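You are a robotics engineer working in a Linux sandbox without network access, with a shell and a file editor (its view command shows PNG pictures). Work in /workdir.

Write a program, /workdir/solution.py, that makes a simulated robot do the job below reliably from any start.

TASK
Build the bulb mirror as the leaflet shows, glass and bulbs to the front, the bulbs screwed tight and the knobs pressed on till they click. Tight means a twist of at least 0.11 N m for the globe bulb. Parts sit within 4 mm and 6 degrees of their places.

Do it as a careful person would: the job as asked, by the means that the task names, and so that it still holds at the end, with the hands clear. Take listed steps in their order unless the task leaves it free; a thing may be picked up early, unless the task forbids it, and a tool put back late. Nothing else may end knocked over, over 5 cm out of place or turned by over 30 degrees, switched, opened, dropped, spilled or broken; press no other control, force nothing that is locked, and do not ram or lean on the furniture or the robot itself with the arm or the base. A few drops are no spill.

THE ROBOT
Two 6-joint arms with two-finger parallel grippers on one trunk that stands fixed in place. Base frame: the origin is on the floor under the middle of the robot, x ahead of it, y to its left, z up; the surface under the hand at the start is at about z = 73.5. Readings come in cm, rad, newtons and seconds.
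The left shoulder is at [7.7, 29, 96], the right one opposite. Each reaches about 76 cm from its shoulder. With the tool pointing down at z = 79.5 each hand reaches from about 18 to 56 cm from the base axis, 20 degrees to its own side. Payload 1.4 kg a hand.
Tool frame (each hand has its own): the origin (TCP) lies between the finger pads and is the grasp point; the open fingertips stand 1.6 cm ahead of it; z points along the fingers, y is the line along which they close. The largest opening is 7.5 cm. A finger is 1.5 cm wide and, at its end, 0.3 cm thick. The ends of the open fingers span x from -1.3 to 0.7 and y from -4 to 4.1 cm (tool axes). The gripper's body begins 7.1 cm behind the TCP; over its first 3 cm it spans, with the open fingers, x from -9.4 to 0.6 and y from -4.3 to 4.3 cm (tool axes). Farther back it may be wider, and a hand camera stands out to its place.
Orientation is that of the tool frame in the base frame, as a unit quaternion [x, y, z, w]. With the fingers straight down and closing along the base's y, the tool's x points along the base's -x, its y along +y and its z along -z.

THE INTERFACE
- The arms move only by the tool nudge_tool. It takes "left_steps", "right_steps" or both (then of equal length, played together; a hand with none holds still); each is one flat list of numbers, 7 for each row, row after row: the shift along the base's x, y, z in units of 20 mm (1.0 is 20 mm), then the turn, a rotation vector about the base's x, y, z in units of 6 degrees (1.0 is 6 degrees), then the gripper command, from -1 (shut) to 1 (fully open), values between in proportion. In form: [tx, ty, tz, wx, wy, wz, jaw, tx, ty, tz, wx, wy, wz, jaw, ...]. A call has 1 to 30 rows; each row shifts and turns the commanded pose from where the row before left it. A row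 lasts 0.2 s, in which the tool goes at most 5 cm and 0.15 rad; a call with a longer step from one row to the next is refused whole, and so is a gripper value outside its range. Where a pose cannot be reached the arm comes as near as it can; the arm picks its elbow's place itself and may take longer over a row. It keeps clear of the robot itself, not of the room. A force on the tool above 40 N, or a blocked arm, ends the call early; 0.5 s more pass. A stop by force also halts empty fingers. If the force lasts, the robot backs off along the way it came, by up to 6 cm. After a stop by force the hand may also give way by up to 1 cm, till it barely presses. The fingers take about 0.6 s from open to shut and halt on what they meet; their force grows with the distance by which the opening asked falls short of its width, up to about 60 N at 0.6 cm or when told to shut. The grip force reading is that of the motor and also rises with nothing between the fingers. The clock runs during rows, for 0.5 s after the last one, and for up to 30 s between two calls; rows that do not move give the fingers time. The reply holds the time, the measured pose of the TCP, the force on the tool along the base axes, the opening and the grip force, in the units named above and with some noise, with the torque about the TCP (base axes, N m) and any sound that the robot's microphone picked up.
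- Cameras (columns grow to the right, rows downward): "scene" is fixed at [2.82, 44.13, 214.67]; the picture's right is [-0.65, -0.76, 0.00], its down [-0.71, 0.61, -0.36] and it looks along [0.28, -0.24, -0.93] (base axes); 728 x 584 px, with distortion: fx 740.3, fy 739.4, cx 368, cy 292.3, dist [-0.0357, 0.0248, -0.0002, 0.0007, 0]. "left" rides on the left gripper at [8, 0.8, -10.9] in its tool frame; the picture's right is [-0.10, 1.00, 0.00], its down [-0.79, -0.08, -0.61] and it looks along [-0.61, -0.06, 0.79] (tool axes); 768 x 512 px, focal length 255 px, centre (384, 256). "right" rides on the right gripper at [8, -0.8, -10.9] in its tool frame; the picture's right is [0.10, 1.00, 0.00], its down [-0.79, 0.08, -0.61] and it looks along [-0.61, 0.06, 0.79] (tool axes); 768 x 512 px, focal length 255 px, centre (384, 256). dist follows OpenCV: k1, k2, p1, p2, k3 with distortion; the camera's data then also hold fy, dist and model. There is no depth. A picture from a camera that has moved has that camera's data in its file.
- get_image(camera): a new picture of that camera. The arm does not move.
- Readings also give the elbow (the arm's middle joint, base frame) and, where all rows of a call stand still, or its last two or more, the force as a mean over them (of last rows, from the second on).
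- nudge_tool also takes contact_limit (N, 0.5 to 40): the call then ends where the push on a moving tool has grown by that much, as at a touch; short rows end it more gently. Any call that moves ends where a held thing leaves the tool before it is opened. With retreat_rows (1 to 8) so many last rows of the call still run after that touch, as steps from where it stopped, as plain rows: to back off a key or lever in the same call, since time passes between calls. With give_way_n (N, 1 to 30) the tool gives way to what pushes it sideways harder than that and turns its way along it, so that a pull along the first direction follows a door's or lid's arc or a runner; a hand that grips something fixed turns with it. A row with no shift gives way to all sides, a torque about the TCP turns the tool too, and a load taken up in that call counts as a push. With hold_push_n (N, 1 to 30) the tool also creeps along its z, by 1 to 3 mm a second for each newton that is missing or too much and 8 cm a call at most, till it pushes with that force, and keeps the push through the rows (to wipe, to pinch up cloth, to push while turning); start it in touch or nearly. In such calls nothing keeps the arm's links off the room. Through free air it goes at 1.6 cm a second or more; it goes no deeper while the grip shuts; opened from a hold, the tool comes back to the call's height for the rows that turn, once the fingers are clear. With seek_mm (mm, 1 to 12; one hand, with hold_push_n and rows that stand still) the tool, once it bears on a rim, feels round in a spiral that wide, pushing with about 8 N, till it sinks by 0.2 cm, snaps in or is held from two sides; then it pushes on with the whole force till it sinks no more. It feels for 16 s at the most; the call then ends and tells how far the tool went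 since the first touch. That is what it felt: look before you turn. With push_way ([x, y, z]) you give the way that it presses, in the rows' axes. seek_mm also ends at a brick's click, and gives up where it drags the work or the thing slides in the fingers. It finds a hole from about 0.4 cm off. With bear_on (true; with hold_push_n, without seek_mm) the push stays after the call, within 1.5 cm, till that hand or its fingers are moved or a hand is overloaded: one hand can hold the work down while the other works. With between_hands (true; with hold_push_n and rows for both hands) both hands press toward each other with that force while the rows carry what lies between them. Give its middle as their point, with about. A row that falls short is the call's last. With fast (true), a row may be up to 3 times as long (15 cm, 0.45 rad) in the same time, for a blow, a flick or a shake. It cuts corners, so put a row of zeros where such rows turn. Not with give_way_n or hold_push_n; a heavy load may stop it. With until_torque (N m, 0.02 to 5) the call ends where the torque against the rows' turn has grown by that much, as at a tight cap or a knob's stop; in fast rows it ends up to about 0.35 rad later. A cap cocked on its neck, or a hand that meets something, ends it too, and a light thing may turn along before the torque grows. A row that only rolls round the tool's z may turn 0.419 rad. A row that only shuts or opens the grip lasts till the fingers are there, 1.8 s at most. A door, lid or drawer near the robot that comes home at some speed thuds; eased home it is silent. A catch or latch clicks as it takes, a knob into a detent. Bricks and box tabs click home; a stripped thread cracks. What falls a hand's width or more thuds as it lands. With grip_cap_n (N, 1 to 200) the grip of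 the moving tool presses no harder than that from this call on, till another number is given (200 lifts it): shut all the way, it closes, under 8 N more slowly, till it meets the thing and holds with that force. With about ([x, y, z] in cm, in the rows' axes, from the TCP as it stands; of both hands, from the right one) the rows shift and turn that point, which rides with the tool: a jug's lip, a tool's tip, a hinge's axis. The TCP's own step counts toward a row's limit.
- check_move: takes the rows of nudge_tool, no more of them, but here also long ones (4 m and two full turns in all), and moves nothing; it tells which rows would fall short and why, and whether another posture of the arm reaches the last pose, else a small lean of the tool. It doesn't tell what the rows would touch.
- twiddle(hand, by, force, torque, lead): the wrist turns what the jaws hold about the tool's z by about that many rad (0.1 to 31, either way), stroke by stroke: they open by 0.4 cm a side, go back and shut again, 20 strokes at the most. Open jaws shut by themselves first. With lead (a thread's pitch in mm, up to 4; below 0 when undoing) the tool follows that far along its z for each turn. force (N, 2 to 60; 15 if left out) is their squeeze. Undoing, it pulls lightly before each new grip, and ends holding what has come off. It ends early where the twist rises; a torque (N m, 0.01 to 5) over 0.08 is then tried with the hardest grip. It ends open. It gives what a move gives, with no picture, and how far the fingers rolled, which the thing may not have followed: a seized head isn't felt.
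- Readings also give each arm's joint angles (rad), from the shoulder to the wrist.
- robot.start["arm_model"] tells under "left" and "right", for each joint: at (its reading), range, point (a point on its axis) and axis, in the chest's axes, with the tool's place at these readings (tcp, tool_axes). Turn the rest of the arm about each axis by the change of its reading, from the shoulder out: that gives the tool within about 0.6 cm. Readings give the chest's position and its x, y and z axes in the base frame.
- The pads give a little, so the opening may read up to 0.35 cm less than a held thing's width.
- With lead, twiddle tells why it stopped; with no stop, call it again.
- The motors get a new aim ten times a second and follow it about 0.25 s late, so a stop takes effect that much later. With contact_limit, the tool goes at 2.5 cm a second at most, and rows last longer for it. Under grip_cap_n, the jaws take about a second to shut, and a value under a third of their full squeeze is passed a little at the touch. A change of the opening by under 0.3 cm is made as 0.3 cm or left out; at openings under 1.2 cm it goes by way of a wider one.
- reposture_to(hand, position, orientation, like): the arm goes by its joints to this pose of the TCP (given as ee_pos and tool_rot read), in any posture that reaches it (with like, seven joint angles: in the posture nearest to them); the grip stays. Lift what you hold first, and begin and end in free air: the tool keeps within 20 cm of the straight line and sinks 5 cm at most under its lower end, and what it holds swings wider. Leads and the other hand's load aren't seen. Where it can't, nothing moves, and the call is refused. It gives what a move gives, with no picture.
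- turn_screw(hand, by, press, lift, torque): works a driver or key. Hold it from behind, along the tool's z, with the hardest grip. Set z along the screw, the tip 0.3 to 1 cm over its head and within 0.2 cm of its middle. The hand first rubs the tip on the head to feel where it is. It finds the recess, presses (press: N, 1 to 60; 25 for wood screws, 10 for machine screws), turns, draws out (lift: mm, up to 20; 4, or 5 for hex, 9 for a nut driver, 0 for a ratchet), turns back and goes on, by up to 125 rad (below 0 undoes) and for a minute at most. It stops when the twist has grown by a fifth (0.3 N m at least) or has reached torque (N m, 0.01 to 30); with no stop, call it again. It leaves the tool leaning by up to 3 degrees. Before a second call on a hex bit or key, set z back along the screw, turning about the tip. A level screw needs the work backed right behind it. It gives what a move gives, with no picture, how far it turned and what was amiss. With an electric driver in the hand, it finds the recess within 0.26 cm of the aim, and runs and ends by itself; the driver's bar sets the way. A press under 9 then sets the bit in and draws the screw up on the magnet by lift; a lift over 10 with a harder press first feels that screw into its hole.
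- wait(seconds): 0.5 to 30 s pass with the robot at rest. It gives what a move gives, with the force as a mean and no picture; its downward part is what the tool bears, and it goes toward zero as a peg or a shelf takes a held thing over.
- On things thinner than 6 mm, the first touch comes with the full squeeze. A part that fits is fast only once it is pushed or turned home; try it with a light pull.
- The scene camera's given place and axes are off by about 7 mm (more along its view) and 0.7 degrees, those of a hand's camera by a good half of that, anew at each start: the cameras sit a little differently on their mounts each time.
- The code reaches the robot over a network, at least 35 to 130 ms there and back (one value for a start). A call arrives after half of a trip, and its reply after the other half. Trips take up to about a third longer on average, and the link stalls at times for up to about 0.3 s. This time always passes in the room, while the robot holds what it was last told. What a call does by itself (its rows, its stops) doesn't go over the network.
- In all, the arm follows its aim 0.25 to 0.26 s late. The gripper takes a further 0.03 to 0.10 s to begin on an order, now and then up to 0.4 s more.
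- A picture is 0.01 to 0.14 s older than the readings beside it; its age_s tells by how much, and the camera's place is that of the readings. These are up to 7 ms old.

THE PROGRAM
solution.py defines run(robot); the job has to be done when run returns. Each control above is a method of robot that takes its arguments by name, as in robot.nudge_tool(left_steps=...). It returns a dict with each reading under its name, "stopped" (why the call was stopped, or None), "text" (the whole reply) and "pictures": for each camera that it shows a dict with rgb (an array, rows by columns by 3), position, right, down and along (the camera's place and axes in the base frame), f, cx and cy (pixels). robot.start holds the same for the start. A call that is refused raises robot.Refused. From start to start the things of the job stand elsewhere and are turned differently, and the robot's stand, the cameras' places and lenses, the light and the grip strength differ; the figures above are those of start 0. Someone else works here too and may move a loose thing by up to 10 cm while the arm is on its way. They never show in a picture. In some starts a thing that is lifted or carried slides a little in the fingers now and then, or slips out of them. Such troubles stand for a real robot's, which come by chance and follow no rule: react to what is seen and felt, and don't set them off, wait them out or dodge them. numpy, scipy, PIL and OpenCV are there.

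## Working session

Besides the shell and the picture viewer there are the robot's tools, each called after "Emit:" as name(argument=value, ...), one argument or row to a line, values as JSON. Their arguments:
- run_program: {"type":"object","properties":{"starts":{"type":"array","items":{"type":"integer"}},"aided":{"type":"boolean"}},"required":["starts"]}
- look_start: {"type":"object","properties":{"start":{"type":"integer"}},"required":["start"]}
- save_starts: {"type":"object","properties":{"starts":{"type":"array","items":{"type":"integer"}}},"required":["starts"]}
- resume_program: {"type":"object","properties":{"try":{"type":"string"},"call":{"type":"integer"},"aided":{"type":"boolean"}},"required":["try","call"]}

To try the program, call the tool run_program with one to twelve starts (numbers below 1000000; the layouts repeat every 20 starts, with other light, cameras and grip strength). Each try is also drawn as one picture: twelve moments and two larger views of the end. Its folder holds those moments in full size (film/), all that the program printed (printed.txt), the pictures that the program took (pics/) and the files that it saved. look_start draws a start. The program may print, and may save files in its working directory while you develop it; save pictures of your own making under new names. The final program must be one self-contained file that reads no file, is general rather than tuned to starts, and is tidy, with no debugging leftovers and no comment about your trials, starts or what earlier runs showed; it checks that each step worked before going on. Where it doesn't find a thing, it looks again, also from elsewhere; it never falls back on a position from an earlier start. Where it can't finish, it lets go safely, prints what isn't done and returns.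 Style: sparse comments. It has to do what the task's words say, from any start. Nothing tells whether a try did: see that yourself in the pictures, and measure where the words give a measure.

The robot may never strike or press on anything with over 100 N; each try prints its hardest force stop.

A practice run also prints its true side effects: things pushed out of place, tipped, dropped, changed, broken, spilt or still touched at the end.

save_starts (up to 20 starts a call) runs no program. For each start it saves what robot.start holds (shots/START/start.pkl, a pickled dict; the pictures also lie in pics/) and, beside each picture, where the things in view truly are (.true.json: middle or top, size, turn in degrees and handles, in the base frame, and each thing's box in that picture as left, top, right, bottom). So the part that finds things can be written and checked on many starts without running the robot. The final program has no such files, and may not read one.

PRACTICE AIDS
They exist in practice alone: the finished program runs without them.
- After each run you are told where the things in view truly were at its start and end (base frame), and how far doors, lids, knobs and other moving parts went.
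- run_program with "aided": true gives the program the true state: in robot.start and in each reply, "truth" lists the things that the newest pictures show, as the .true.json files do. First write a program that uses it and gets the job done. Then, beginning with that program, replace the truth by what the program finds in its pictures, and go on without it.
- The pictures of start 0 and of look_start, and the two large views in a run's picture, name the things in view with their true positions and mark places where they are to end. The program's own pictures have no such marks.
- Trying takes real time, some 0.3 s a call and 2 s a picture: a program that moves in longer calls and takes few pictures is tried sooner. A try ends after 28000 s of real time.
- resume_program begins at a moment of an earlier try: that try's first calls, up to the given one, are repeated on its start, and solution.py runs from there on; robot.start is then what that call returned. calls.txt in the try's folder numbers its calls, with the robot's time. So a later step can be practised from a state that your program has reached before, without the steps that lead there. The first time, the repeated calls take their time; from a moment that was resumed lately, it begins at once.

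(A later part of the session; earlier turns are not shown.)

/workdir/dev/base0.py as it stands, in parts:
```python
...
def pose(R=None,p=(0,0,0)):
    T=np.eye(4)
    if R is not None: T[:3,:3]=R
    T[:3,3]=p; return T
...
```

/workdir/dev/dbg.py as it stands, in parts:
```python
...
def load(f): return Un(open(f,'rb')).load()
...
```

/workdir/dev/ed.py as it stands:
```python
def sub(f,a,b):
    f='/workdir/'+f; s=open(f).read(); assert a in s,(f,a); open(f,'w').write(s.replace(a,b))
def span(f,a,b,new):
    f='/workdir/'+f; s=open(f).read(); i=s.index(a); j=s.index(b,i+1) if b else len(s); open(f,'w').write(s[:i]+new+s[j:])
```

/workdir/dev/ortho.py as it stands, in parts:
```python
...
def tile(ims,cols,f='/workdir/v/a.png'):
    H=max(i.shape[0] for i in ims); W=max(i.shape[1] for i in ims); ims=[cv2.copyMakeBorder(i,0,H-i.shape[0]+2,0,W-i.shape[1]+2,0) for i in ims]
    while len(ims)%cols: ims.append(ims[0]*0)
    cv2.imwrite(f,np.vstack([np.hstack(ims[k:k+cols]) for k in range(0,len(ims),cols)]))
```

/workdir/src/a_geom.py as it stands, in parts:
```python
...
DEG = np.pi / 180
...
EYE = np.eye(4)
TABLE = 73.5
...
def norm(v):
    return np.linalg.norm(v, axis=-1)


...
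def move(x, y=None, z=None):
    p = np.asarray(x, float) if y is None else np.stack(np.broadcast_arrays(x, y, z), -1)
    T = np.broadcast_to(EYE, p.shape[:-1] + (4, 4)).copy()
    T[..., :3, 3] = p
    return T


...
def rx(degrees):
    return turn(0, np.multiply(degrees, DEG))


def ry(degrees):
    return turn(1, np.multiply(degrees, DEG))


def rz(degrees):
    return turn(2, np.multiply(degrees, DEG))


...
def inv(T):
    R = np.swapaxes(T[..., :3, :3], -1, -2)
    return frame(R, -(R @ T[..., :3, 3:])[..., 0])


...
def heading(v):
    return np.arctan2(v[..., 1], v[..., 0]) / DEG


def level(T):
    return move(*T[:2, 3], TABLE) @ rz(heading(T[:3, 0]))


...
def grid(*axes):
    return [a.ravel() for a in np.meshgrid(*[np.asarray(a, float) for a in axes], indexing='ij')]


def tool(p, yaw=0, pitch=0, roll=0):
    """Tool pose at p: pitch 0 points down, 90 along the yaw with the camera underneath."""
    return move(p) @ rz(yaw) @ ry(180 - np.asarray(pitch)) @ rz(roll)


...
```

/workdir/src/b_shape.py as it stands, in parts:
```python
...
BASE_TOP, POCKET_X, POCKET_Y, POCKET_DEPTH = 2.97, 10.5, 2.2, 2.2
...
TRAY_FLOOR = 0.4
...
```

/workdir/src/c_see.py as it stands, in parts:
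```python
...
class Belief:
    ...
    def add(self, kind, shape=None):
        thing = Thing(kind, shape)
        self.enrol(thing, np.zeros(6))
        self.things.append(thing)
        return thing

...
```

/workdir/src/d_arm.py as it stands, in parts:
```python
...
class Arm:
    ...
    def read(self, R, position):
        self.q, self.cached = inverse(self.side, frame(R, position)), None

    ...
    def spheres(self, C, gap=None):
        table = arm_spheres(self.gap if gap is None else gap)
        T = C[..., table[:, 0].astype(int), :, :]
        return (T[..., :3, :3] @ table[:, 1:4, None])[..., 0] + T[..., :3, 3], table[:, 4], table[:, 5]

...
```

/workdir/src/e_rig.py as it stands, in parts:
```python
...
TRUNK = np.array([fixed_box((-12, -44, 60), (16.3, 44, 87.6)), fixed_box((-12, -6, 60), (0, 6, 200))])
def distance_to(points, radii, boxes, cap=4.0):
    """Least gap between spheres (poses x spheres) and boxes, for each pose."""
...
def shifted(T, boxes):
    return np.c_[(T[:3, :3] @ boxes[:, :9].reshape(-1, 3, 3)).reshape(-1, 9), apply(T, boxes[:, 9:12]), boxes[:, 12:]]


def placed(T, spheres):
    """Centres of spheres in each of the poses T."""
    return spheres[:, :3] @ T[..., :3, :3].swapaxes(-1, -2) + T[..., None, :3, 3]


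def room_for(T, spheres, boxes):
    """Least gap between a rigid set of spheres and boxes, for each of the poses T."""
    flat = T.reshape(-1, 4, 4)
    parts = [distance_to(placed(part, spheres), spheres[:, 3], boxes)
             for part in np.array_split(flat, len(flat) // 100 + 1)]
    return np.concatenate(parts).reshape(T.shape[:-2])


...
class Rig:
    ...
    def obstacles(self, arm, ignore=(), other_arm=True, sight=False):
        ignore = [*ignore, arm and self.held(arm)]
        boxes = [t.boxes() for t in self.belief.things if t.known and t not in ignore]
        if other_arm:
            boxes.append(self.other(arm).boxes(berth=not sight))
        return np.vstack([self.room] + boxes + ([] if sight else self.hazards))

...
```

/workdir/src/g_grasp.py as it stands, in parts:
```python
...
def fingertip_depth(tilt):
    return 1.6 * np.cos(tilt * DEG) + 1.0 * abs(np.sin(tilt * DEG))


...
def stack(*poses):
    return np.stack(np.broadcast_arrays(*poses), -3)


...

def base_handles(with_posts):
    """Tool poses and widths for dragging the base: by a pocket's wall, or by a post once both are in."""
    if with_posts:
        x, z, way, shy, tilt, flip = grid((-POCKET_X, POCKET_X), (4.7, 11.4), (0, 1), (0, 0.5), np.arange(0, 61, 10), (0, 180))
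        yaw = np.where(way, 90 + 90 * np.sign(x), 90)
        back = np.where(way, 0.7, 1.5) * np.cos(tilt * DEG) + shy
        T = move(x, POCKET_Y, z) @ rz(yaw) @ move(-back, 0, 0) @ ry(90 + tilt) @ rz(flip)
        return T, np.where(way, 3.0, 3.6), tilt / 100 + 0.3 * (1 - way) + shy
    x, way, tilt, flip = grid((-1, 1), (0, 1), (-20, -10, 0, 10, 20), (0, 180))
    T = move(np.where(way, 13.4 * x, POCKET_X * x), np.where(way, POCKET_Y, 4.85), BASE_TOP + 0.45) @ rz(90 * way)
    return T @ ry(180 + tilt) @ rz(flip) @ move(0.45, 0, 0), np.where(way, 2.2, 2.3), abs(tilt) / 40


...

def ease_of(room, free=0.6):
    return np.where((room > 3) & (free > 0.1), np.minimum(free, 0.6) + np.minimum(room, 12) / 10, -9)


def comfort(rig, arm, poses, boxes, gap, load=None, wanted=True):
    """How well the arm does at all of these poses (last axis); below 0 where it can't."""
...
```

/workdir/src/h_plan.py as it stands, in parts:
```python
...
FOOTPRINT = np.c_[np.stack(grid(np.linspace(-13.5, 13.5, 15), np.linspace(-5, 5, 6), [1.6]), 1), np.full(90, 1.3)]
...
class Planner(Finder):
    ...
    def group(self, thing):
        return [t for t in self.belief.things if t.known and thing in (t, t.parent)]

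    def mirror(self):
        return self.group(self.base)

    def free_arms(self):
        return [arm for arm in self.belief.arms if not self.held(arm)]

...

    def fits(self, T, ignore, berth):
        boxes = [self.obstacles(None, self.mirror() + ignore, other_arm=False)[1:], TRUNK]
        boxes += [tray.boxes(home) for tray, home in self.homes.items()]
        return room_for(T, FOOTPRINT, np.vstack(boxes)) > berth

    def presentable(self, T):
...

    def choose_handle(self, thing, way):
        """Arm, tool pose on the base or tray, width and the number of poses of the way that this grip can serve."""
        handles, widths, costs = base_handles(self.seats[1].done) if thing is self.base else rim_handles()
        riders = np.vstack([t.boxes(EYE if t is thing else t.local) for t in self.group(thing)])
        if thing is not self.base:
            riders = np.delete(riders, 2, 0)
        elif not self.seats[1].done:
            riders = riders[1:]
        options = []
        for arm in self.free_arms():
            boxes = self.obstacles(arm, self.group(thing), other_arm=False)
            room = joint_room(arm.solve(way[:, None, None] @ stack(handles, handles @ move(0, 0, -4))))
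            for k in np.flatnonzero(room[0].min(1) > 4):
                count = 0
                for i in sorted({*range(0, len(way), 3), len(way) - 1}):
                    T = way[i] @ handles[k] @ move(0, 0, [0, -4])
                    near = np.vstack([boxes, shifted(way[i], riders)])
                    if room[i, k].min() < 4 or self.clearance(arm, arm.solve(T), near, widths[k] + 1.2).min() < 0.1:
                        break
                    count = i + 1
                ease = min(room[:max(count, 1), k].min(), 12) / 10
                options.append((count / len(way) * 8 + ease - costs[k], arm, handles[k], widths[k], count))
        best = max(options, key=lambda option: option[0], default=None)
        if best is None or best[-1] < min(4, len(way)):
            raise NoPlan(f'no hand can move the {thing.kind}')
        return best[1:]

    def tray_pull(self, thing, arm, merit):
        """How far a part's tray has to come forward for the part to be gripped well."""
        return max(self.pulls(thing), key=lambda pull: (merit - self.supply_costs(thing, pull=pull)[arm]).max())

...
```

View /workdir/v/a.png

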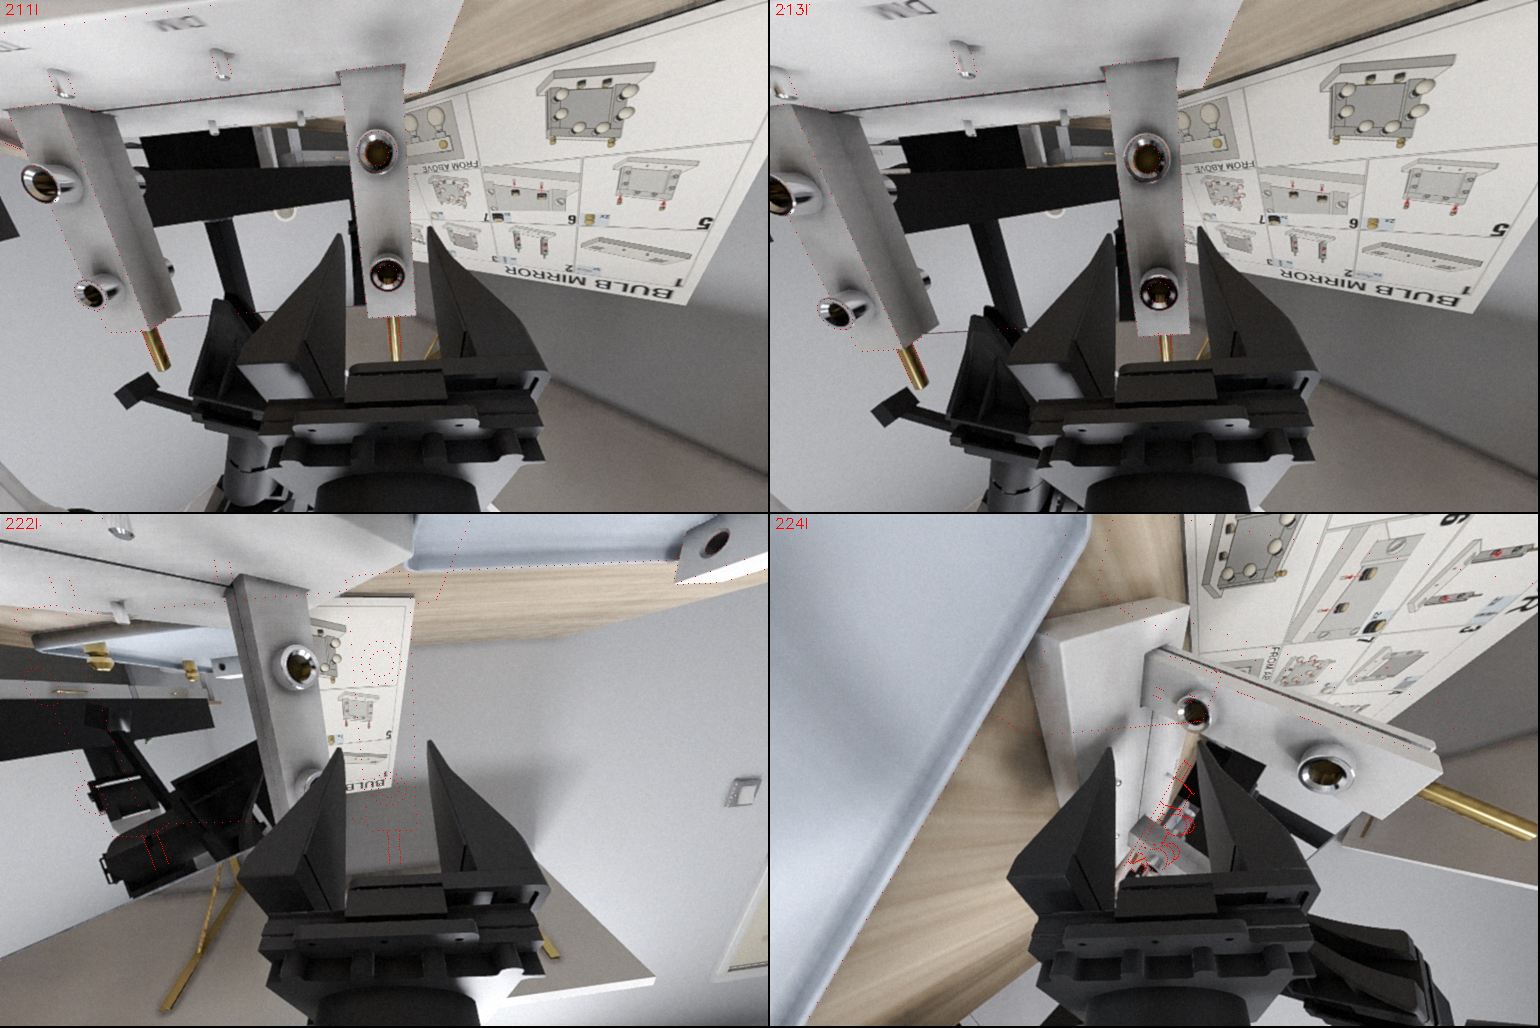

